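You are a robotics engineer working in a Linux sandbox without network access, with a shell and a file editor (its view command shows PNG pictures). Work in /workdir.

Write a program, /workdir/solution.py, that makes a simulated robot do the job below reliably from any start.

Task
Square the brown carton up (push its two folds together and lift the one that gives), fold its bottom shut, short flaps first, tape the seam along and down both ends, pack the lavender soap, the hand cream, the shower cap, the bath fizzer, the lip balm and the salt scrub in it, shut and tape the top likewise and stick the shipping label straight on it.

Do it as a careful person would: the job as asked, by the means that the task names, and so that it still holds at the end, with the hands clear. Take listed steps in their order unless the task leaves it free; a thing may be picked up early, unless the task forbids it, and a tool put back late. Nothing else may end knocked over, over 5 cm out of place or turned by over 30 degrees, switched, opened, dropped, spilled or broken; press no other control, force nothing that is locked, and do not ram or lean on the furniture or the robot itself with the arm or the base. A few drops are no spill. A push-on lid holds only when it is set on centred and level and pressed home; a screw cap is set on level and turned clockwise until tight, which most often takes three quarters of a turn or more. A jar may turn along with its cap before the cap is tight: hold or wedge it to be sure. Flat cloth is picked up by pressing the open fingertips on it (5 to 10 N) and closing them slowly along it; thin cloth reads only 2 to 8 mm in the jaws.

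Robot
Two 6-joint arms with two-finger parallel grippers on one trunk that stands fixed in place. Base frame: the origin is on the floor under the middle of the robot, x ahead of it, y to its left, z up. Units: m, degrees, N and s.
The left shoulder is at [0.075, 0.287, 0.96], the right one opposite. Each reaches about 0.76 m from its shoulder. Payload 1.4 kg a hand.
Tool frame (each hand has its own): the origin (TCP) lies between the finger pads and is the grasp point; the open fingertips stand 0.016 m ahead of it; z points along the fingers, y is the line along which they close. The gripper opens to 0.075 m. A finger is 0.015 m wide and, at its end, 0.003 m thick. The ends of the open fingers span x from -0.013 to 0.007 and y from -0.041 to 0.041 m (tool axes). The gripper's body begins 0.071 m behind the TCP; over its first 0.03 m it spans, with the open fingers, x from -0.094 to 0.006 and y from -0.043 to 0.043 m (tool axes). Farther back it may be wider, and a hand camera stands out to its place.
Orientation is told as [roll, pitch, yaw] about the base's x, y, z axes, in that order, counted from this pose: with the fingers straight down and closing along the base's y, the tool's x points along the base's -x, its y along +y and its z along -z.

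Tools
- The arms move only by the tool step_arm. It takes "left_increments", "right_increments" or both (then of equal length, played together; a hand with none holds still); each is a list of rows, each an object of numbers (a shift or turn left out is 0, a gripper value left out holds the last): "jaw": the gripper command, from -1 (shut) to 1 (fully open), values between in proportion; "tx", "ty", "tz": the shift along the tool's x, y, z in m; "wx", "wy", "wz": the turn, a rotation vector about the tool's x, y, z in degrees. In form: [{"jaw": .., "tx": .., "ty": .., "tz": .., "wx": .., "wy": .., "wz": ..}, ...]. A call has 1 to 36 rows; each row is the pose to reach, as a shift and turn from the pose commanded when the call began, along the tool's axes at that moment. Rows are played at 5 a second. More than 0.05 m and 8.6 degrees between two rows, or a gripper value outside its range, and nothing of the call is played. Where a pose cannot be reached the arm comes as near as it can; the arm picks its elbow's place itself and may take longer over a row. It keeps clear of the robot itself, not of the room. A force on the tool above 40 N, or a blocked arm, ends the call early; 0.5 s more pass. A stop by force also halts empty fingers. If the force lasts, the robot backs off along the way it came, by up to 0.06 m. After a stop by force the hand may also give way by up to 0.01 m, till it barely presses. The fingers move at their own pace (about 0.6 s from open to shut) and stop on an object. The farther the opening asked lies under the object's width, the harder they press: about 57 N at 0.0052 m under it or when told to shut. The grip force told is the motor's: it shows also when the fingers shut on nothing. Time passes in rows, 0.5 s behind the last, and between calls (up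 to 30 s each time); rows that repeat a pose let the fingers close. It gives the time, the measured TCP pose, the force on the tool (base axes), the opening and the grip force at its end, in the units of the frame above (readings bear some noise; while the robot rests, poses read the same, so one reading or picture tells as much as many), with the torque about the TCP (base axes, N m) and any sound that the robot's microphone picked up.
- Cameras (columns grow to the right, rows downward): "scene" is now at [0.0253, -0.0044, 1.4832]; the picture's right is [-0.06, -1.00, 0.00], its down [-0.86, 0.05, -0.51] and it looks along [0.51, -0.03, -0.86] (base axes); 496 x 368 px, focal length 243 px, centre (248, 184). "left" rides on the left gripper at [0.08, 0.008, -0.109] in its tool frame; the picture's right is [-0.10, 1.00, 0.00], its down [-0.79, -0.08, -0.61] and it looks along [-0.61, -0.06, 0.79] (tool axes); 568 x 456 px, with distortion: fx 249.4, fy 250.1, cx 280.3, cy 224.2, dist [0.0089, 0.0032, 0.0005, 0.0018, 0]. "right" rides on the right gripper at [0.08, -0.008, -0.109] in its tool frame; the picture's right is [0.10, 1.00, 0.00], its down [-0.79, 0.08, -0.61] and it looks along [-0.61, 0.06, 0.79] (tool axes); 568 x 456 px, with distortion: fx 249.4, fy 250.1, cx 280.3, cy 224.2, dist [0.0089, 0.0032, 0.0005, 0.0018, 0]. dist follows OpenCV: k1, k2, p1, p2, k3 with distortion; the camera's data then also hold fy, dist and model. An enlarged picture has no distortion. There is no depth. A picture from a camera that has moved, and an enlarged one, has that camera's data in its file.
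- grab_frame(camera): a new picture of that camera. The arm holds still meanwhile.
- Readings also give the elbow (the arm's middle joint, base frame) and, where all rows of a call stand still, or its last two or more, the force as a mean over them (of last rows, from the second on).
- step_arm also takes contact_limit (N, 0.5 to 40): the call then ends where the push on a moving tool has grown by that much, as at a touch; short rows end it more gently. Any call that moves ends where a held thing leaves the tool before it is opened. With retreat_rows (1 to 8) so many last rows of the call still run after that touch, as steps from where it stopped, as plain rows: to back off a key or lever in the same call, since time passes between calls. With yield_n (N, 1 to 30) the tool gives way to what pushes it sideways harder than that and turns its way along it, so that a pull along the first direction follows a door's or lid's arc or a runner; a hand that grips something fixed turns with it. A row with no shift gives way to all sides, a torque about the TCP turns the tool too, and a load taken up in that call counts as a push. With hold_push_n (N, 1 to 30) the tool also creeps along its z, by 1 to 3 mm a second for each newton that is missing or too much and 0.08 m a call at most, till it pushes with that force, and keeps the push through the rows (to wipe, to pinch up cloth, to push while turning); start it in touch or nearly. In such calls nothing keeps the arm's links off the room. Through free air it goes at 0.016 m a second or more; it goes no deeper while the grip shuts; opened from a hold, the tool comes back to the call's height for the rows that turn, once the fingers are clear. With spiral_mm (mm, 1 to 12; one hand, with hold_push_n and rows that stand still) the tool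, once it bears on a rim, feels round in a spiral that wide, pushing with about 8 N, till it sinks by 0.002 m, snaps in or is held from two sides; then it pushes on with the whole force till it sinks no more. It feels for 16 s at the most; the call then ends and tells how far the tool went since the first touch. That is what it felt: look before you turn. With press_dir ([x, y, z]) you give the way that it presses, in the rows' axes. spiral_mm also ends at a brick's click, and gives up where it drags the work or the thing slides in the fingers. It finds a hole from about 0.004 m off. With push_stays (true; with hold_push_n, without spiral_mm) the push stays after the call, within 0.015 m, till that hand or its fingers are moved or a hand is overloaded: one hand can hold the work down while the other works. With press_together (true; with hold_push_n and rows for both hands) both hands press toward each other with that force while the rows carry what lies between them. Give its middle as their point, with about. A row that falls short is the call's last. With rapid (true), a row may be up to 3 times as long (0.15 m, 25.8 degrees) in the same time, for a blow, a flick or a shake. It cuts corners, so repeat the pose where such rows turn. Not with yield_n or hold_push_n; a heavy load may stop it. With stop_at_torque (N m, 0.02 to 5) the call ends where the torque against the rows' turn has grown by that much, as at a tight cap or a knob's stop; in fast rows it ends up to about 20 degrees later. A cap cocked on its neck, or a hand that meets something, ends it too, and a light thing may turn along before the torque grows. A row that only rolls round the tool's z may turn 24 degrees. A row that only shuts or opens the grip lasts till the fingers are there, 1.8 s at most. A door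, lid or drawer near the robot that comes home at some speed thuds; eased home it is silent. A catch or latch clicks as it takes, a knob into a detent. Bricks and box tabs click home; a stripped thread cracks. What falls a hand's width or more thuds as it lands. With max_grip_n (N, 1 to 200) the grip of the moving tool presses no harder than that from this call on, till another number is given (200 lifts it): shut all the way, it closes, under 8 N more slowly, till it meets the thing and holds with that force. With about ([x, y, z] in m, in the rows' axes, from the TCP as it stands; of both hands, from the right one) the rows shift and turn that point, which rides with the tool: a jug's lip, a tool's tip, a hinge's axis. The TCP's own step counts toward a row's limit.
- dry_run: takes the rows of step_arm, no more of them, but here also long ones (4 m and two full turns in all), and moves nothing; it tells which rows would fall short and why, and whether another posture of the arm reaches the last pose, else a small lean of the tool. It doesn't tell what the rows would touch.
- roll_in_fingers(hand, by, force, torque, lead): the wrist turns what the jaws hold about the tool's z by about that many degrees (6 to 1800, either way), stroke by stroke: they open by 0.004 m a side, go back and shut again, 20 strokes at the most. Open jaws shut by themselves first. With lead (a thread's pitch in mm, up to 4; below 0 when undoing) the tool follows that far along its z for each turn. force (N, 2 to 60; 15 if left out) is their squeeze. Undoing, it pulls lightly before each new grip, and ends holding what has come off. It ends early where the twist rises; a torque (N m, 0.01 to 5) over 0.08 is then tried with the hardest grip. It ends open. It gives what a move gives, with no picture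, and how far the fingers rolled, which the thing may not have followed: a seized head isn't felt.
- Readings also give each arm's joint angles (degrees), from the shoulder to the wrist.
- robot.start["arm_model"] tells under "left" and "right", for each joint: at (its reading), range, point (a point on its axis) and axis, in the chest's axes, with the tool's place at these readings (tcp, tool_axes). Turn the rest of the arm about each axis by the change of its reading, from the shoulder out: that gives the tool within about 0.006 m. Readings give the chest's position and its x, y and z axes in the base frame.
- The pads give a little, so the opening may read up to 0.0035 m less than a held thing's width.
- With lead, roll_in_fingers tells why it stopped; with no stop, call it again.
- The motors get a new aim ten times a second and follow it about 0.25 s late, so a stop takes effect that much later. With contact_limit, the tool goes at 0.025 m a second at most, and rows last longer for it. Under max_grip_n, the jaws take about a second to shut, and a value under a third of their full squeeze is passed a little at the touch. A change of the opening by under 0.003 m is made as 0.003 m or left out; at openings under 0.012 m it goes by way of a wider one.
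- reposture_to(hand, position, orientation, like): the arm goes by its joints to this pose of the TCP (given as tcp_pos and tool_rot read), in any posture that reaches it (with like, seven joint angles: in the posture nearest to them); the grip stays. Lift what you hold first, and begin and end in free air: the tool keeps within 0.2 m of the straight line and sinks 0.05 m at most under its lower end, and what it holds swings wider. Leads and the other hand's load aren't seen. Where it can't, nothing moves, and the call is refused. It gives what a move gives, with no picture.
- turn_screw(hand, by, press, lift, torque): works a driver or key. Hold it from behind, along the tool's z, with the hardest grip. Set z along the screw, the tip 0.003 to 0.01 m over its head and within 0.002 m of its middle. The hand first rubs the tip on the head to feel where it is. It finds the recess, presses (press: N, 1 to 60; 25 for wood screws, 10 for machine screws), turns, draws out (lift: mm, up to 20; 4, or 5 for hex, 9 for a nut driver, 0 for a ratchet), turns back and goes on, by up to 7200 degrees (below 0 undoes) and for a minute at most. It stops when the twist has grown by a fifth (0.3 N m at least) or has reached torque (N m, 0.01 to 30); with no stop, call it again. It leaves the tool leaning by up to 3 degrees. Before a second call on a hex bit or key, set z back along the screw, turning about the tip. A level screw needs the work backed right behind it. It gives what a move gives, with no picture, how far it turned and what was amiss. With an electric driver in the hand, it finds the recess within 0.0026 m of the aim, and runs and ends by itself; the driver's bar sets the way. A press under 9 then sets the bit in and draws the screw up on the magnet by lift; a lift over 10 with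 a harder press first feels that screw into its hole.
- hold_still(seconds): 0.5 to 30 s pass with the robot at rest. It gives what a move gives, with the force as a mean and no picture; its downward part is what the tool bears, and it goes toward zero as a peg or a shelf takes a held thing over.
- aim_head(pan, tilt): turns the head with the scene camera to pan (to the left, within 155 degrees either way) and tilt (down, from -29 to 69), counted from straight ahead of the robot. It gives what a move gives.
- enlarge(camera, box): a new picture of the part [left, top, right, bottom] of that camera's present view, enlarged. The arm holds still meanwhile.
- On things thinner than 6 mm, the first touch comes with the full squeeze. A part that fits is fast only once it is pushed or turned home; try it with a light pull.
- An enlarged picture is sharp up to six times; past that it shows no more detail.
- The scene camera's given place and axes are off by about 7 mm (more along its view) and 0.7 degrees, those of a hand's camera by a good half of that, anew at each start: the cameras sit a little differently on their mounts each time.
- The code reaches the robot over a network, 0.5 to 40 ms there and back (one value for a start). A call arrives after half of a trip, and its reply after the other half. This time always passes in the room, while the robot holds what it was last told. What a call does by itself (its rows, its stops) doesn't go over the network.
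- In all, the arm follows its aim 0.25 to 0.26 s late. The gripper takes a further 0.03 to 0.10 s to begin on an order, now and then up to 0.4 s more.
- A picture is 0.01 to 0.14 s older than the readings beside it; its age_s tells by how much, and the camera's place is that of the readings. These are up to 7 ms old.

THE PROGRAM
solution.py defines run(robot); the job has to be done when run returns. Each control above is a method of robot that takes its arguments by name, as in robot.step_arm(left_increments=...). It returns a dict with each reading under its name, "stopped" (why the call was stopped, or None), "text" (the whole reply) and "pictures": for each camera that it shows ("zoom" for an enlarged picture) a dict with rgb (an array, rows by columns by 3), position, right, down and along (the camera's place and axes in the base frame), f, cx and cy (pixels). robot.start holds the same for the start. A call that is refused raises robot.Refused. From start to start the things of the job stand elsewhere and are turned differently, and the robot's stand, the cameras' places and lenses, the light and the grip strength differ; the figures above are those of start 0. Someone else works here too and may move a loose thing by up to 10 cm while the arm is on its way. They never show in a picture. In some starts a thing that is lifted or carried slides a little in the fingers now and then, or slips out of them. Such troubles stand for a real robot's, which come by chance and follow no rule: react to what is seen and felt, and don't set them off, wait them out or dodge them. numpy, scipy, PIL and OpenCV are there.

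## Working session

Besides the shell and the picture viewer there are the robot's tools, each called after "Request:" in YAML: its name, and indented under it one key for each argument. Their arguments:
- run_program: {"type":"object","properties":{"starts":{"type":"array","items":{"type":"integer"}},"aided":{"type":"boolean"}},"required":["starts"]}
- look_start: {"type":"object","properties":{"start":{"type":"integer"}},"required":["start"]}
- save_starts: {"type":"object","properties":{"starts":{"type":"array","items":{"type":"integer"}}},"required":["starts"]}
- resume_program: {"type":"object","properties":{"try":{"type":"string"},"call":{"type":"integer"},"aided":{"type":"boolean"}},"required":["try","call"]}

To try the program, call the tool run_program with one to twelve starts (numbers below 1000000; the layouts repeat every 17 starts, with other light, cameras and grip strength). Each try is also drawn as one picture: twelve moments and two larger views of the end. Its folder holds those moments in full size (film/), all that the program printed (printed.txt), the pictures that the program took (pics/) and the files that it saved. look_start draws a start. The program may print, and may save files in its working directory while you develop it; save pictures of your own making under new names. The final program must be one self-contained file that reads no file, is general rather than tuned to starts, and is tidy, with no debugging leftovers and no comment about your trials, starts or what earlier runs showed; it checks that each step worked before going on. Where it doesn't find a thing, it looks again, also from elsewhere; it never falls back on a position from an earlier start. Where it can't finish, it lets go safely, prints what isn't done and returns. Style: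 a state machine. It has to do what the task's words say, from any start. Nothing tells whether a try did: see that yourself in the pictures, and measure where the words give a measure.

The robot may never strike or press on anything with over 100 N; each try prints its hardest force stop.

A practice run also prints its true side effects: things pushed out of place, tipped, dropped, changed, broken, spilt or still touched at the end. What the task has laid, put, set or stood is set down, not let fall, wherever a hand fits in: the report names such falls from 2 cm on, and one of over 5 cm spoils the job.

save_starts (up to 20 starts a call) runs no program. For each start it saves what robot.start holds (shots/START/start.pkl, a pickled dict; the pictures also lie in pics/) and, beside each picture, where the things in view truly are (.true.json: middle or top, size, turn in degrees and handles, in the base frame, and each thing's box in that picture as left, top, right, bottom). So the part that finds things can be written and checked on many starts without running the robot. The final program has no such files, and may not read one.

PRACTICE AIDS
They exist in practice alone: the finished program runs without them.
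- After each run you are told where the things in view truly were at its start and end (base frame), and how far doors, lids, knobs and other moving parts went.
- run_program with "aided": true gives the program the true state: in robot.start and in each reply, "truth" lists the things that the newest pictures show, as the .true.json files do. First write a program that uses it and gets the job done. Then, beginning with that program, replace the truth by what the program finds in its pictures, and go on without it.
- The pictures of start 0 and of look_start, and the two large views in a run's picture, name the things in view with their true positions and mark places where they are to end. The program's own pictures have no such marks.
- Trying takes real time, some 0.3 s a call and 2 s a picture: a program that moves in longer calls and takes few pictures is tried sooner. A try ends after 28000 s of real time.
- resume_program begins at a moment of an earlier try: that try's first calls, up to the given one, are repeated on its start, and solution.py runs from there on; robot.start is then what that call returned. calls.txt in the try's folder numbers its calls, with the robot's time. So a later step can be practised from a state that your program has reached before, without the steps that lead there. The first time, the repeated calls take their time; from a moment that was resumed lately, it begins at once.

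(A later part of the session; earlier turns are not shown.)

```bash
cd /workdir && awk '/^== tape/{p=1} p' runs/076_start2/log.txt | cut -c1-200
```

```text
== tape call 294 t 377 cpu 65
   choose shut_long right 28 room 30 clear 17 apart 40
   trace left 0.0 47/44 47/41 47/37 47/33 46/29 45/24 44/19
      [296] see carton: 404 70 32 87 89 43 83 33 r0.71 n292 | true 402 70 32 89 88 45 87 34
[300] shut l [-47  19 186] e[ 3 -2  4] 1d F[-1  0 -7] w0 | r [-295 -286  248] e[3 0 4] 1d F[-1 -1  0] w0
      [301] snap 408 66 33 88 90 90 90 34
[306] shut l [-47  20 186] e[ 3 -1  4] 1d F[-2  1 -7] w0 | r [ 52   7 186] e[-2  6  0] 2d F[ -1   1 -16] w66
      [307] snap 407 67 33 88 90 90 90 90
   choose back_off left 6 room 45 clear 20 apart 44
      [312] see tape gun: 422 596 -49 r0.88 n181 | true 424 596 -49
[315] gun l [351 636 747] e[-1  0 -3] 0d F[2 4 0] w22
   slip [-6 -2] -3.7 rate [ 0.76 79.  ] roller [-2  0  5]
   choose bring_gun left 0 room 18 clear 54 apart 60
   slip [-10  -2] -7.0 rate [ 0.75 78.  ] roller [-3  0 12]
[326] ('hover', (np.float64(-0.1435), 0.1345, 0)) l [-144    0  134] e[-1  0 -1] 0d F[1 2 2] w22 | r [ 51   1 186] e[-3  0  0] 1d F[  0   1 -15] w66
[327] [-0.126  0.134  0.   ] l [-124    2  134] e[ 1  2 -1] 1d F[ 3  0 -1] w22 | r [ 51   1 186] e[-3  0  0] 1d F[  0  -1 -15] w66
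   call 328 | heard: rip
[328] [-0.126  0.134  0.   ] l [-125    1  133] e[ 1  1 -2] 1d F[ 5  0 -2] w22 | r [ 51   1 186] e[-3  0  0] 1d F[  0   0 -16] w66
[329] [-0.126  0.134  0.   ] l [-126    1  133] e[ 0  1 -2] 1d F[ 4 -2  2] w22 | r [ 51   1 186] e[-3  0  0] 1d F[  0   0 -15] w66
      [330] snap 408 67 33 88 90 90 90 90
   call 331 | heard: rip
[331] [-0.126  0.147  0.   ] l [-126   -1  146] e[ 0 -1 -1] 1d F[4 0 2] w22 | r [ 51   1 186] e[-3  0  0] 1d F[  0  -1 -15] w66
[332] [-0.126  0.158  0.   ] l [-120   -2  160] e[ 6 -2  2] 2d F[5 1 3] w22 | r [ 51   1 186] e[-3  0  0] 1d F[  0   0 -14] w66
[333] [-0.126  0.17   0.   ] l [-118    0  174] e[8 0 4] 1d F[1 0 2] w22 | r [ 51   1 186] e[-3  0  0] 1d F[  1   0 -15] w66
[338] ('hover', (-0.092, 0.1915, 0)) l [-91  -2 195] e[ 1 -2  4] 1d F[ 0 -1  1] w22 | r [ 51   1 186] e[-2  0  0] 1d F[  1   0 -14] w66
   call 339 | heard: rip
[339] [-0.09  0.19  0.  ] l [-89  -4 196] e[ 1 -4  6] 1d F[ 1 -1 -7] w22 | r [ 51   1 186] e[-2  0  0] 1d F[  0  -1 -14] w66
[340] [-0.09  0.19  0.  ] l [-89  -4 196] e[ 1 -4  6] 1d F[-1  1 -4] w22 | r [ 51   1 186] e[-2  0  0] 1d F[  0   0 -13] w66
[341] [-0.09  0.19  0.  ] l [-89  -1 197] e[ 1 -1  6] 0d F[-1  3 -7] w22 | r [ 51   1 186] e[-2  0  0] 1d F[  1   0 -14] w66
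[342] [-0.076  0.192  0.   ] l [-81  -1 197] e[-5 -1 -1] 1d F[ 1 -2 -7] w22 | r [ 51   1 186] e[-3  0  0] 1d F[  0   0 -15] w66
      [343] snap 414 70 34 88 90 90 90 90
   choose holding_pose right 2789 room 45 clear 15 apart 60
[349] [-0.04   0.192  8.   ] l [-33   2 196] e[ 7  2 -2] 2d F[ 2 -2 -8] w22 | r [ 11 -56 185] e[1 2 1] 1d F[  0   0 -18] w0
   call 350 | heard: snap, rip
[350] [-0.01   0.192 19.   ] l [ -8   3 195] e[ 2  3 -2] 1d F[ 2 -1 -7] w22 | r [ 11 -56 185] e[1 2 1] 1d F[  0  -1 -19] w0
   call 351 | heard: rip
[351] [ 0.02   0.192 30.   ] l [ 16   3 194] e[-4  3 -4] 1d F[ 3 -2 -7] w22 | r [ 11 -56 185] e[1 2 1] 1d F[  0   0 -19] w0
   call 352 | heard: rip
[352] [ 0.05   0.192 42.   ] l [ 49   4 194] e[-1  4 -4] 1d F[ 4 -1 -6] w22 | r [ 11 -56 185] e[1 2 1] 1d F[  0   0 -19] w0
   call 353 | heard: rip
[353] [ 0.075  0.192 52.   ] l [ 71   2 193] e[-4  2 -5] 1d F[ 4 -2 -9] w22 | r [ 11 -56 185] e[1 2 1] 1d F[  0   0 -19] w0
   call 354 | heard: rip
[354] [ 0.098  0.192 62.   ] l [ 98  -1 193] e[ 0 -1 -5] 0d F[ 5 -1 -7] w22 | r [ 11 -56 185] e[1 2 1] 1d F[  0  -1 -20] w0
[355] [ 0.106  0.192 62.   ] l [105  -1 192] e[-1 -1 -6] 0d F[ 3 -1 -4] w22 | r [ 11 -56 185] e[1 2 1] 1d F[  0   0 -20] w0
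   call 356 | heard: rip
[360] ('hover', (np.float64(0.1295), 0.15999999999999998, 62)) l [127  -8 189] e[-3 -8 22] 5d F[ -3  -1 -13] w22 | r [ 11 -56 185] e[1 2 1] 1d F[  0   0 -20] w0
[361] [ 0.126  0.16  62.   ] l [ 99  11 191] e[-27  11  25] 9d F[ 2  0 -6] w22 | r [ 11 -56 185] e[1 2 1] 1d F[ -1   0 -20] w0
[366] ('hover', array([ 0.1275,  0.16  , 62.    ])) l [114   0 191] e[-14   0  25] 7d F[-3  1 -8] w22 | r [ 11 -56 185] e[1 2 1] 1d F[ -1   0 -18] w0
TROUBLE tape the roller is caught
[366]  l [501 129 931] e[-12  -7  25] 7d F[-3 -1 -8] w22 | r [443  28 925] e[0 2 1] 1d F[ -1  -1 -18] w0
   choose back_off left 18 room 22 clear 17 apart 60
   call 368 | heard: snap
   choose back_off right 4 room 43 clear 21 apart 60
      [377] see label feeder: 589 418 -9 r0.74 n183 | true 593 422 -8
      [378] see carton: 418 68 34 86 39 89 90 91 r0.61 n387 | true 417 70 34 90 nan nan nan nan
      [379] see tray: 443 -231 60 r0.83 n135 
      [380] see leaflet: 777 124 -9 r0.75 n215 
      [381] see lavender soap: 494 -319 63 r0.93 n116 | true 496 -318 63
      [382] see hand cream: 429 -263 57 r0.92 n117 | true 430 -262 57
      [383] see salt scrub: 544 -226 0 r0.77 n67 | true 546 -226 60
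      [384] see shower cap: 346 -238 63 r0.81 n98 | true 347 -237 63
      [385] see bath fizzer: 404 -138 -33 r0.87 n89 | true 405 -138 57
      [386] see lip balm: 480 -174 0 r0.66 n58 | true 482 -173 60
      [387] see lip balm: 480 -174 0 r0.67 n116 | true 482 -173 60
      [388] see tape gun: 419 589 -49 r0.82 n276 | true 420 593 -48
== tape call 388 t 494 cpu 76
   choose shut_long right 28 room 27 clear 17 apart 38
   trace left 0.0 24/38 23/34 23/31 23/27 23/23 23/20 23/16
      [390] see carton: 409 80 42 80 38 78 81 84 r0.44 n234 | true 415 69 34 88 90 90 90 90
      [391] see carton: 418 69 34 86 40 32 82 59 r0.50 n520 | true 415 69 34 88 90 90 90 90
[396] shut l [-50  19 185] e[ 0 -2  3] 1d F[ 0  0 -8] w0 | r [-645 -393  243] e[ 1  4 -1] 0d F[-1  0  0] w0
      [397] snap 415 70 34 88 90 90 90 90
[404] shut l [-50  19 185] e[ 0 -2  3] 1d F[ 1  1 -8] w0 | r [ 53   6 186] e[-1  5  0] 2d F[ -2   1 -14] w66
      [405] snap 415 70 34 88 90 90 90 90
   choose back_off left 9 room 22 clear 19 apart 46
      [410] see tape gun: 419 591 -48 r0.86 n177 | true 420 593 -48
[417] gun l [348 629 751] e[ 0 -1  1] 0d F[-2 -4  0] w22
   slip [-3 -3] -3.7 rate [ 0.79 80.  ] roller [-3  0  8]
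   choose bring_gun left 0 room 20 clear 60 apart 60
   slip [-3 -3] -3.6 rate [ 0.78 80.  ] roller [-3  0  8]
[425] ('hover', (np.float64(-0.1435), 0.1345, 0)) l [-143    0  133] e[ 1  0 -2] 1d F[ 1 -2 -1] w22 | r [ 51   3 186] e[-2  2  0] 1d F[  0   0 -16] w66
   call 426 | heard: rip
[426] [-0.126  0.134  0.   ] l [-129   -1  133] e[-3 -1 -2] 2d F[4 1 3] w22 | r [ 51   3 186] e[-2  2  0] 1d F[  0   0 -16] w66
[427] [-0.126  0.134  0.   ] l [-130   -1  134] e[-5 -1  0] 1d F[5 1 3] w22 | r [ 51   3 186] e[-2  2  0] 1d F[  0   0 -16] w66
[428] [-0.126  0.134  0.   ] l [-131   -1  134] e[-5 -1 -1] 1d F[5 1 1] w22 | r [ 51   3 186] e[-2  2  0] 1d F[  0   0 -16] w66
      [429] snap 415 71 34 88 90 90 90 90
   call 430 | heard: rip
[430] [-0.126  0.147  0.   ] l [-130   -4  148] e[ 1 -4  0] 1d F[4 0 3] w22 | r [ 51   3 186] e[-2  2  0] 1d F[  1   0 -17] w66
[431] [-0.126  0.158  0.   ] l [-130    0  159] e[1 0 1] 1d F[ 5 -1 -1] w22 | r [ 51   2 186] e[-2  1  0] 1d F[  0   0 -15] w66
   call 432 | heard: rip
[432] [-0.126  0.17   0.   ] l [-129   -1  170] e[ 2 -1  0] 1d F[4 0 4] w22 | r [ 51   3 186] e[-2  2  0] 1d F[  0  -1 -16] w66
[433] ('hover', (-0.092, 0.1915, 0)) l [-97   1 192] e[1 1 1] 0d F[ 0 -1 -2] w22 | r [ 51   3 186] e[-2  2  0] 1d F[  0   0 -16] w66
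   call 434 | heard: rip
[434] [-0.09  0.19  0.  ] l [-95  -2 194] e[ 0 -2  3] 1d F[ 1 -2 -1] w22 | r [ 51   2 186] e[-2  2  0] 1d F[  0   0 -17] w66
[435] [-0.09  0.19  0.  ] l [-97  -4 195] e[-2 -4  4] 1d F[ 0 -2 -7] w22 | r [ 51   2 186] e[-2  1  0] 1d F[  1   0 -15] w66
[436] [-0.09  0.19  0.  ] l [-96  -3 194] e[-1 -3  4] 0d F[ 0  1 -7] w22 | r [ 51   2 186] e[-2  1  0] 1d F[  1   0 -16] w66
   call 437 | heard: rip
[437] [-0.076  0.192  0.   ] l [-85  -1 194] e[-4 -1 -1] 1d F[ 1  1 -8] w22 | r [ 51   2 186] e[-2  1  0] 1d F[ -1   0 -16] w66
      [438] snap 415 71 34 88 90 90 90 90
   choose holding_pose right 2070 room 36 clear 15 apart 60
   call 444 | heard: rip
[444] [-0.04   0.192  8.   ] l [-35   0 193] e[11  0 -2] 2d F[ 1 -1 -3] w22 | r [ 11 -54 186] e[1 4 2] 1d F[  0  -1 -18] w0
[445] [-0.01   0.192 19.   ] l [-18  -2 193] e[-3 -2 -2] 1d F[ 3  0 -9] w22 | r [ 11 -54 186] e[1 4 2] 1d F[  0   0 -19] w0
   call 446 | heard: rip
[446] [ 0.02   0.192 30.   ] l [ 13   3 192] e[-2  3 -3] 1d F[ 4 -1 -6] w22 | r [ 11 -54 186] e[1 4 2] 1d F[  0   0 -19] w0
   call 447 | heard: rip
[447] [ 0.05   0.192 42.   ] l [ 38   4 192] e[-6  4 -3] 1d F[ 4 -2 -8] w22 | r [ 11 -54 186] e[1 4 2] 1d F[  0   0 -20] w0
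   call 448 | heard: rip
[448] [ 0.075  0.192 52.   ] l [ 71   1 192] e[ 1  1 -3] 0d F[ 3  0 -8] w22 | r [ 11 -54 186] e[1 4 2] 1d F[  0  -1 -18] w0
   call 449 | heard: rip
[449] [ 0.098  0.192 62.   ] l [ 93  -1 191] e[ 0 -1 -4] 0d F[ 4 -2 -6] w22 | r [ 11 -54 186] e[1 4 2] 1d F[  0  -1 -18] w0
[450] [ 0.106  0.192 62.   ] l [101  -1 191] e[ 1 -1 -5] 0d F[ 4 -1 -3] w22 | r [ 11 -54 186] e[1 4 2] 1d F[ -1   0 -19] w0
[452] ('hover', (np.float64(0.1295), 0.15999999999999998, 62)) l [125  -1 161] e[ 1 -1 -2] 0d F[ 4 -2  0] w22 | r [ 11 -54 186] e[1 4 2] 1d F[  0   0 -18] w0
   call 453 | heard: rip
[453] [ 0.126  0.16  62.   ] l [124  -2 159] e[ 4 -2 -5] 1d F[-8  2  1] w22 | r [ 11 -54 186] e[1 4 2] 1d F[  0  -1 -18] w0
[454] [ 0.126  0.16  62.   ] l [124  -2 161] e[ 4 -2 -2] 1d F[-2 -1  1] w22 | r [ 11 -54 186] e[1 4 2] 1d F[  0   0 -19] w0
[455] [ 0.126  0.16  62.   ] l [121   0 164] e[1 0 0] 1d F[-3 -1  1] w22 | r [ 11 -54 186] e[1 4 2] 1d F[ -1   1 -18] w0
   call 456 | heard: rip
[456] [ 0.126  0.151 62.   ] l [121   0 155] e[-1  0  1] 0d F[-5  0 -1] w22 | r [ 11 -54 186] e[1 4 2] 1d F[  0   0 -18] w0
[457] [ 0.126  0.143 62.   ] l [120   1 147] e[-1  1  1] 0d F[-6  0 -2] w22 | r [ 11 -54 186] e[1 4 2] 1d F[  0   0 -18] w0
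[458] [ 0.126  0.143 62.   ] l [121   0 146] e[-1  0  0] 0d F[-6  0 -2] w22 | r [ 11 -54 186] e[1 4 2] 1d F[  1   0 -19] w0
      [459] snap 411 70 35 88 90 90 90 90
[460] [ 0.126  0.143 50.   ] l [113   2 148] e[-9  2  2] 3d F[-9  1  1] w22 | r [ 11 -54 186] e[1 4 2] 1d F[ -1   0 -19] w0
[461] [ 0.128  0.143 42.   ] l [112   0 145] e[-13   0  -1] 1d F[-9  2  0] w22 | r [ 11 -54 186] e[1 4 2] 1d F[  0  -1 -18] w0
   call 462 | heard: snap
[462] [ 0.13   0.143 38.   ] l [113   1 148] e[-13   1   2] 1d F[-6  1  2] w22 | r [ 11 -54 186] e[1 4 2] 1d F[  0   0 -18] w0
   call 463 | heard: rip, snap
[464] ('hover', (np.float64(0.1655), 0.22599999999999998, 35)) l [163  -1 230] e[ 1 -1  0] 0d F[ 4 -1  0] w22 | r [ 11 -54 186] e[1 4 2] 1d F[  1  -1 -18] w0
   torn False
      [475] see carton: 407 65 37 86 90 90 90 90 r0.61 n343 | true 405 65 37 88 90 90 90 90
   choose look_from left 688 room 17 clear 32 apart 60
   tape [0.54 0.53 0.51 0.5  0.49 0.47 0.46 0.47 0.47 0.46 0.46 0.45] [1.02 1.02 1.01 1.03 1.04 1.04 1.03 1.03 1.04 1.03 1.03 1.04]
   tape [0.49 0.51 0.52] [1.06 1.12 1.12]
   tape [0.45 0.47 0.48] [1.1  1.1  1.13]
== tip_over call 478 t 627 cpu 86
   clasp left 420 85 11 0 0.32 11 10
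   clasp right 420 85 11 0 0.77 16 13
      [481] see carton: 407 65 37 87 90 90 90 90 r0.58 n341 | true 405 65 37 88 nan 90 90 90
[484] 0 l [-44  79  -2] e[-4  3 -2] 1d F[  1 -19  -1] w50 | r [-46 -80  -1] e[ 2 -5 -2] 1d F[ 4 14 -1] w50
[485] 1 l [-45  78  -1] e[-4  2 -1] 1d F[  1 -16   1] w50 | r [-45 -80  -4] e[ 3 -5 -4] 2d F[-3 19  2] w50
      [486] snap 409 68 28 88 nan 90 90 90
[487] 2 l [-43  78  -1] e[-2  2 -1] 2d F[  4 -15  -1] w50 | r [-44 -80  -6] e[ 4 -5 -6] 2d F[-3 18  2] w50
[488] 3 l [-45  80  -1] e[-4  4 -1] 3d F[  3 -15  -1] w50 | r [-44 -80  -8] e[ 4 -5 -8] 3d F[-2 18  3] w50
      [492] see carton: 418 85 11 88 90 90 90 90 r0.49 n304 (105) (4) | true 417 86 11 88 90 90 90 90
      [493] see carton: 417 85 11 89 90 90 90 90 r0.50 n598 (209) (210) | true 417 86 11 88 90 90 90 90
   clasp left 420 85 11 90 0.62 9 19
   clasp right 420 85 11 90 1.0 16 13
      [496] see carton: 418 85 11 88 90 90 90 90 r0.47 n305 | true 417 86 11 88 90 90 90 90
      [497] see carton: 420 85 11 87 90 90 90 90 r0.49 n634 | true 417 86 11 88 90 90 90 90
[500] 0 l [ -7  78 -12] e[-2  1  1] 0d F[  1 -16  -3] w50 | r [ -6 -77 -14] e[ 0 -1  1] 0d F[ 2 15  0] w50
[501] 1 l [-8 78 -3] e[-3  1 -2] 0d F[  0 -12   4] w50 | r [ -6 -77  -5] e[ 0 -1 -2] 1d F[-3 13  4] w50
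      [502] snap 
[503] 2 l [-7 78 -3] e[-2  1 -2] 0d F[  2 -11   2] w50 | r [ -4 -78  -6] e[ 2 -2 -3] 1d F[-2 13  3] w50
[504] 3 l [-6 77 -1] e[-1  0  0] 1d F[ -2 -12   2] w50 | r [  0 -78  -6] e[ 6 -2 -3] 2d F[-2 15  2] w50
[505] 4 l [-4 77 -3] e[ 1  0 -3] 1d F[  0 -11   3] w50 | r [  2 -78  -6] e[ 8 -3 -3] 2d F[-1 13  2] w50
[506] 5 l [-5 77 -2] e[ 1  0 -2] 1d F[  0 -14   2] w50 | r [  2 -78  -3] e[ 8 -3 -1] 2d F[ 2 16  3] w50
[507] 6 l [-4 77  0] e[1 0 1] 0d F[  2 -10   1] w50 | r [  2 -79  -3] e[ 8 -3  0] 2d F[-2 13 -1] w50
      [508] snap 
[509] 7 l [-6 78  0] e[-1  0  0] 1d F[  0 -11   0] w50 | r [  0 -79  -2] e[ 6 -4  1] 2d F[ 2 14  3] w50
[510] 8 l [-7 78  0] e[-2  1  1] 1d F[  2 -11   1] w50 | r [  2 -78  -2] e[ 8 -3  1] 3d F[ 0 14  4] w50
[511] 9 l [-7 78  0] e[-1  1  1] 1d F[ 1 -9  0] w50 | r [  4 -79  -3] e[10 -4  0] 3d F[-4 12 -3] w50
[512] 10 l [-8 78  2] e[-2  1  2] 1d F[ -1 -14  -1] w50 | r [  4 -78  -3] e[10 -3  0] 3d F[ 0 14  5] w50
[513] 11 l [ 0 78  1] e[-7  1  2] 2d F[  1 -11  -1] w50 | r [ 15 -78  -3] e[ 9 -3  0] 3d F[ 0 12  2] w50
      [517] see carton: 423 85 8 87 90 90 90 90 r0.59 n388 (172) (51) 
== set_upright call 517 t 694 cpu 94
   choose stand_up left 82 room 22 clear 60 apart 60
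   stand (-0.02, 10, 34, 1)
      [519] see carton: 424 85 10 87 90 90 90 90 r0.70 n153 
[524] pinched l [329  91 997] e[6 1 8] 3d F[1 2 0] w5
      [525] snap 
[529] stood l [424 100 912] e[0 0 3] 1d F[-2  1 -7] w3
      [530] snap 333 34 30 90 1 -0 nan 0
   choose off_flap left 6 room 19 clear 60 apart 60
      [535] see carton: 336 32 30 90 -4 0 1 -0 r0.67 n469 (244) (50) | true 333 31 30 90 -4 -0 0 0
== pack call 535 t 717 cpu 97
   choose pick right 26 room 25 clear 23 apart 60
lavender soap (0.0, 0, 10)
      [537] see lavender soap: 494 -318 63 r0.91 n92 | true 496 -318 63
[540] grip r [24  1 -5] e[ 0  1 -1] 0d F[ 1 -1  1] w48
   call 541 | stopped in row 4 (right hand): the held thing left the tool; the commanded pose is now the measured one
TROUBLE pack something has slipped from the right hand
[541]  l [301 326 986] e[ 1 -4  2] 0d F[-2 -1  0] w35 | r [ 505 -296  812] e[0 0 0] 0d F[2 0 1] w40
      [545] see label feeder: 589 418 -9 r0.72 n183 | true 593 422 -8
      [546] see carton: 337 32 30 90 -3 0 1 0 r0.68 n470 | true 333 31 30 90 nan nan nan nan
      [547] see tray: 443 -231 60 r0.85 n119 
      [548] see leaflet: 777 125 -9 r0.75 n215 
      [549] see hand cream: 429 -263 57 r0.93 n118 | true 430 -262 57
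      [550] see salt scrub: 543 -226 0 r0.76 n67 | true 546 -226 60
      [551] see shower cap: 346 -238 63 r0.82 n98 | true 347 -237 63
      [552] see bath fizzer: 404 -138 -33 r0.87 n89 | true 405 -138 57
      [553] see lip balm: 477 -172 0 r0.62 n58 | true 482 -173 60
      [554] see lip balm: 480 -174 0 r0.65 n116 | true 482 -173 60
      [555] see tape gun: 416 587 -49 r0.81 n276 | true 416 591 -48
      [556] see lavender soap: 496 -312 245 r0.93 n116 (90) (75) | true 498 -311 65
      [557] see lavender soap: 496 -311 245 r0.93 n116 | true 498 -311 65
== pack call 557 t 735 cpu 105
   choose pick right 86 room 25 clear 20 apart 60
lavender soap (180.0, 0, 10)
      [559] see lavender soap: 497 -313 245 r0.94 n92 | true 498 -311 65
[562] grip r [-23  -1  -7] e[ 1 -1 -3] 0d F[-1  2  0] w48
      [564] see carton: 336 32 30 90 -4 0 1 -0 r0.68 n469 | true 333 31 30 90 nan nan nan 0
   choose way_in right 10 room 19 clear 4 apart 60
   way (10, 0.02) [20. 21. 19. 20. 25.]
   call 565 | stopped in row 6 (right hand): the held thing left the tool; the commanded pose is now the measured one
TROUBLE pack something has slipped from the right hand
[565]  l [104 615 984] e[ 4 -5  0] 0d F[1 0 0] w35 | r [ 442 -129  915] e[0 0 0] 0d F[-2 -2  0] w32
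      [569] see label feeder: 589 418 -9 r0.73 n183 | true 593 422 -8
      [570] see carton: 336 32 30 90 -4 0 1 -0 r0.67 n469 | true 333 31 30 90 nan nan nan nan
      [571] see tray: 443 -231 60 r0.85 n118 
      [572] see leaflet: 777 124 -9 r0.75 n215 
      [573] see hand cream: 427 -262 60 r0.92 n125 | true 428 -261 60
      [574] see salt scrub: 544 -228 0 r0.64 n67 | true 546 -226 60
      [575] see salt scrub: 545 -228 0 r0.64 n134 | true 546 -226 60
      [576] see shower cap: 346 -238 63 r0.83 n98 | true 347 -237 63
      [577] see bath fizzer: 404 -138 -33 r0.86 n89 | true 405 -138 57
      [578] see lip balm: 480 -174 0 r0.69 n58 | true 482 -173 60
      [579] see lip balm: 481 -174 0 r0.70 n116 | true 482 -173 60
      [580] see tape gun: 416 587 -49 r0.82 n276 | true 416 591 -48
      [581] see lavender soap: 497 -234 334 r0.79 n95 (39) (61) | true 492 -230 62
      [582] see lavender soap: 497 -234 335 r0.78 n95 | true 492 -230 62
```

```bash
cd /workdir && grep -n "def pack\b" -A42 runs/075_start11/solution.py | cut -c1-190; grep -n "class Good" -B2 -A40 src/g_shapes.py src/h_bench.py | cut -c1-220
```

```text
1939:def pack(g, good):
1940-    """The right hand takes a good and sets it down in the carton."""
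1941-    held = pick(g, good)
1942-    g.look(g.carton)
1943-    S, R = g.carton.frame, leaning(10 * np.sign(good.slot[1]), good.pitch)
1944-    spot = good.slot + Z * FLOOR - R @ held[:3, 3]
1945-    spot[2] = good.slot[2] + FLOOR - (at(held, good.corners) @ R.T)[:, 2].min()
1946-    P = S @ pose(spot, R)
1947-    way = way_in(g, P, good)
1948-    g.travel('right', way[0])
1949-    g.confirm(g.carton)
1950-    g.follow({'right': way[:-1]}, v=0.1)
1951-    g.follow({'right': way[-1]}, v=0.06)
1952-    g.settle('right')
1953-    g.show('over', ['right'], F=S)  # dev
1954-    g.move({'right': shifted(P, 0.016 * Z)}, v=0.05)
1955-    g.touch('right', -0.015 * Z, 4, 0.005)
1956-    g.show('down', ['right'], F=S); g.snap(at(S, Z * .1))  # dev
1957-    g.load['right'] = EMPTY
1958-    g.goods.remove(good)
1959-    g.grip('right', good.size[1] + 0.007, max_grip_n=200)
1960-    g.move({'right': [shifted(g.aim['right'], 0.025 * Z)] + way[:0:-1]}, v=0.08)
1961-    g.move({'right': way[0]})
1962-
1963-
1964-# --------------------------------------------------------------- labelling
1965-
1966-LABEL = V(0.057, 0.038)    # half its length and width; its frame has x from the free end to the end on the feeder
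1967-BITE = 0.016               # how much of it the fingers hold
1968-
1969-
1970-def label_tool(x, z, pitch=36):
1971-    """The left tool with one finger over and one under a label, its tips at x, z."""
1972-    return tip([x, 0, z], axes([cos(pitch), 0, -sin(pitch)], y=Z))
1973-
1974-
1975-def peel_label(g):
1976-    """Pinches the label's free end and draws it off the feeder."""
1977-    def path(pitch):
1978-        F, T = g.feeder.frame @ pose(0.076 * Z), label_tool(BITE - LABEL[0], -0.002, pitch)
1979-        return [F @ shifted(T, V(x, 0, z)) for x, z in ((-0.05, 0), (0, 0), (-0.005, 0.012), (-0.02, 0.03), (-0.05, 0.06), (-0.08, 0.1))]
1980-
1981-    pitches = V(36, 30, 42)
--
2181:    def pack(self):
2182-        pack(self.g, self.g.goods[0])
2183-        if not self.g.goods:
2184-            self.see_carton()
2185-
2186-    def label(self):
2187-        g = self.g
2188-        peel_label(g)
2189-        g.look(g.carton)
2190-        lay_label(g)
2191-        rub_label(g)
2192-        self.done.add('label')
2193-
2194-    def tidy(self):
2195-        g = self.g
2196-        move_gun(g, self.gun_home)
2197-        for h in HANDS:
2198-            g.travel(h, PARK[h])
2199-        self.done.add('tidy')
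2200-
2201-
2202-import pickle, os, time, sys, glob
2203-np.set_printoptions(precision=4, suppress=True, linewidth=170)
2204-def log(*a):
2205-    with open('log.txt', 'a') as f: print(*a, file=f)
2206-def each(run, name):
2207-    with open(f'/workdir/runs/{run}/{name}.pkl', 'rb') as f:
2208-        while True:
2209-            try: yield pickle.load(f)
2210-            except EOFError: return
2211-def cam_pose(pic): return pose(pic['position'], np.column_stack([pic['right'], pic['down'], pic['along']]))
2212-def mm(p): return (np.asarray(p) * 1000).round().astype(int)
2213-def true_carton(T, way):
2214-    T = {t['name'][13:]: t for t in T if t['name'].startswith('brown carton')}
2215-    def now(n, d=0): return T[n]['now'] if n in T else d
2216-    th = now('left wall', now('right wall', 180 - now('back wall', 90))); c = T.get('')
2217-    if way == SIDEWAYS: return None
2218-    order = {STANDING: 'left front right back', UPRIGHT: 'right front left back', LYING: 'left back right front'}[way].split()
2219-    ends = ('top', 'bottom') if way == UPRIGHT else ('bottom', 'top')
2220-    fl = [now(f'{n} {e} flap', np.nan) for e in ends for n in order]
2221-    if way == LYING: return V(*c['centre'][:2], c['yaw'] + 90, th, *fl) if c else None
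2222-    if way == UPRIGHT and 'inside' in T: return V(*T['inside']['top'][:2], wrap(T['inside']['yaw'] - 30, 180) + 30, 90, *fl)
2223-    if not c: return None
src/h_bench.py-92-
src/h_bench.py-93-
src/h_bench.py:94:class Good(Thing):
src/h_bench.py-95-    """One of the things to pack; it lies flat, or on its side after a fall. Lying flat it fits a grip in so many ways.
src/h_bench.py-96-
src/h_bench.py-97-    Its slot is x, y, z in the carton, where it is held ahead of its middle by a tool with a pitch."""
src/h_bench.py-98-
src/h_bench.py-99-    def __init__(self, name, paint, size, ways, slot, ahead, pitch):
src/h_bench.py-100-        self.lies, self.slot, self.ahead, self.pitch = [(V(*size), ways), (V(*size)[[0, 2, 1]], 2)], V(*slot), ahead, pitch
src/h_bench.py-101-        self.handy = {pitch + more: (more / 35) ** 2 for more in range(-16, 33, 8)}     # pitches to take it with, and their costs
src/h_bench.py-102-        self.awkward = {other: 0.9 - other / 200 for other in range(-36, pitch - 16, 6)}
src/h_bench.py-103-        shapes = [Shape([Solid(-s / 2, s / 2, n > 4, 0.004)], s[0] / 2 + 0.005, paint, base=pose(Z * (TRAY_FLOOR + s[2] / 2))) for s, n in self.lies]
src/h_bench.py-104-        super().__init__(name, shapes, (0.4, -0.3, 0), (0.22, 0.22, 180 / ways * (ways <= 4)))
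src/h_bench.py-105-
src/h_bench.py-106-    size = property(lambda self: self.lies[self.shapes.index(self.shape)][0])
src/h_bench.py-107-    ways = property(lambda self: self.lies[self.shapes.index(self.shape)][1])
src/h_bench.py-108-    corners = property(lambda self: np.array([[x, y, z] for x in (-1, 1) for y in (-1, 1) for z in (-1, 1)]) * self.size / 2)
src/h_bench.py-109-
src/h_bench.py-110-
src/h_bench.py-111-# The camera has room in the carton only while the fingers are in its far half; at the near end it stays outside, over the flap.
src/h_bench.py-112-GOODS = [('lavender soap', (270, 0.17), (0.075, 0.048, 0.028), 2, (-0.004, -0.028, 0), 0.022, 10),
src/h_bench.py-113-         ('hand cream', (345, 0.15), (0.1, 0.032, 0.03), 2, (0.025, 0.034, 0), 0.008, 18),
src/h_bench.py-114-         ('shower cap', (220, 0.22), (0.06, 0.045, 0.026), 2, (0.072, -0.028, 0), -0.012, 38),
src/h_bench.py-115-         ('bath fizzer', (18, 0.6), (0.042, 0.042, 0.036), 4, (-0.075, -0.03, 0), 0, -5),
src/h_bench.py-116-         ('lip balm', (118, 0.12), (0.04, 0.04, 0.02), 24, (0.008, -0.026, 0.028), 0, 5),
src/h_bench.py-117-         ('salt scrub', (177, 0.2), (0.048, 0.048, 0.036), 24, (-0.068, 0.028, 0), 0, -5)]
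src/h_bench.py-118-
src/h_bench.py-119-
src/h_bench.py-120-class Bench(Arms):
src/h_bench.py-121-    """The arms and eyes with what these have found. The list of things leaves out what is held or packed."""
src/h_bench.py-122-
src/h_bench.py-123-    def __init__(self, robot):
src/h_bench.py-124-        super().__init__(robot)
src/h_bench.py-125-        self.eyes, self.things, self.edge = Eyes(self), [], None
src/h_bench.py-126-        self.carton, self.goods = Carton(), [Good(*good) for good in GOODS]
src/h_bench.py-127-        self.gun = Gun('tape gun', [GUN, GUN_OVER], (0.45, 0.5, 0), (0.2, 0.25, 35))
src/h_bench.py-128-        self.feeder = Thing('label feeder', [FEEDER], (0.57, 0.3, 0), (0.2, 0.25, 35))
src/h_bench.py-129-        self.tray = Thing('tray', [TRAY], (0.43, -0.3, 0), (0.18, 0.18, 90))
src/h_bench.py-130-        self.leaflet = Thing('leaflet', [LEAFLET], (0.76, 0.05, 0), (0.18, 0.2, 20))
src/h_bench.py-131-
src/h_bench.py-132-    def boxes(self, *but):
src/h_bench.py-133-        return [b for thing in self.things if thing not in but for b in thing.blocks()]
src/h_bench.py-134-
```

```bash
cd /workdir && grep -n "TROUBLE\|^==\|slip\|left the tool" runs/076_start6/log.txt | cut -c1-200
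```

```text
1:== calibrate call 2 t 1 cpu 1
5:== survey call 45 t 61 cpu 9
29:== lay_out call 68 t 61 cpu 24
37:== lay_out call 81 t 104 cpu 25
39:== square call 81 t 104 cpu 25
63:== overbend call 117 t 137 cpu 27
72:== stand call 139 t 163 cpu 28
82:== ready_gun call 160 t 188 cpu 31
86:   call 171 | stopped in row 4 (left hand): the held thing left the tool; the commanded pose is now the measured one
87:TROUBLE ready_gun something has slipped from the left hand
102:== ready_gun call 187 t 209 cpu 41
107:== near_flap call 203 t 238 cpu 43
127:== far_flap call 242 t 292 cpu 53
147:== right_flap call 277 t 335 cpu 63
159:== left_flap call 307 t 382 cpu 69
168:== tape call 330 t 412 cpu 74
179:   slip [-4 -2] -3.6 rate [ 0.81 73.  ] roller [-2  0  7]
181:   slip [-3 -2] -3.3 rate [ 0.78 74.  ] roller [-2  0  7]
235:== tip_over call 414 t 532 cpu 80
265:== set_upright call 453 t 597 cpu 88
275:== pack call 472 t 621 cpu 91
287:== pack call 494 t 650 cpu 95
295:   call 503 | heard: thud / stopped in row 11 (right hand): the held thing left the tool; the commanded pose is now the measured one
296:TROUBLE pack something has slipped from the right hand
308:== pack call 516 t 676 cpu 103
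320:== pack call 541 t 712 cpu 107
332:== pack call 564 t 743 cpu 111
344:== pack call 587 t 772 cpu 115
357:== near_flap call 612 t 812 cpu 120
377:== far_flap call 647 t 854 cpu 128
396:== right_flap call 676 t 888 cpu 133
408:== left_flap call 703 t 931 cpu 138
417:== tape call 726 t 959 cpu 142
428:   slip [-1 -1] -3.0 rate [ 0.71 76.  ] roller [-1  0  8]
430:   slip [0 2] -8.4 rate [ 0.73 83.  ] roller [ 1  0 26]
433:   slip [-5 -2] -3.9 rate [ 0.82 74.  ] roller [-2  0  7]
435:   slip [-3 -2] -2.3 rate [ 0.81 72.  ] roller [-2  0  4]
488:TROUBLE tape the tape does not hold the seam shut
496:== tape call 838 t 1125 cpu 157
507:   slip [-3 -1] -3.8 rate [ 0.83 73.  ] roller [-2  0  9]
509:   slip [-2 -2] -3.4 rate [ 0.78 75.  ] roller [-2  0  9]
564:== peel call 920 t 1250 cpu 164
571:== label call 934 t 1265 cpu 165
578:== rub call 951 t 1280 cpu 165
591:== tidy call 984 t 1320 cpu 170
```

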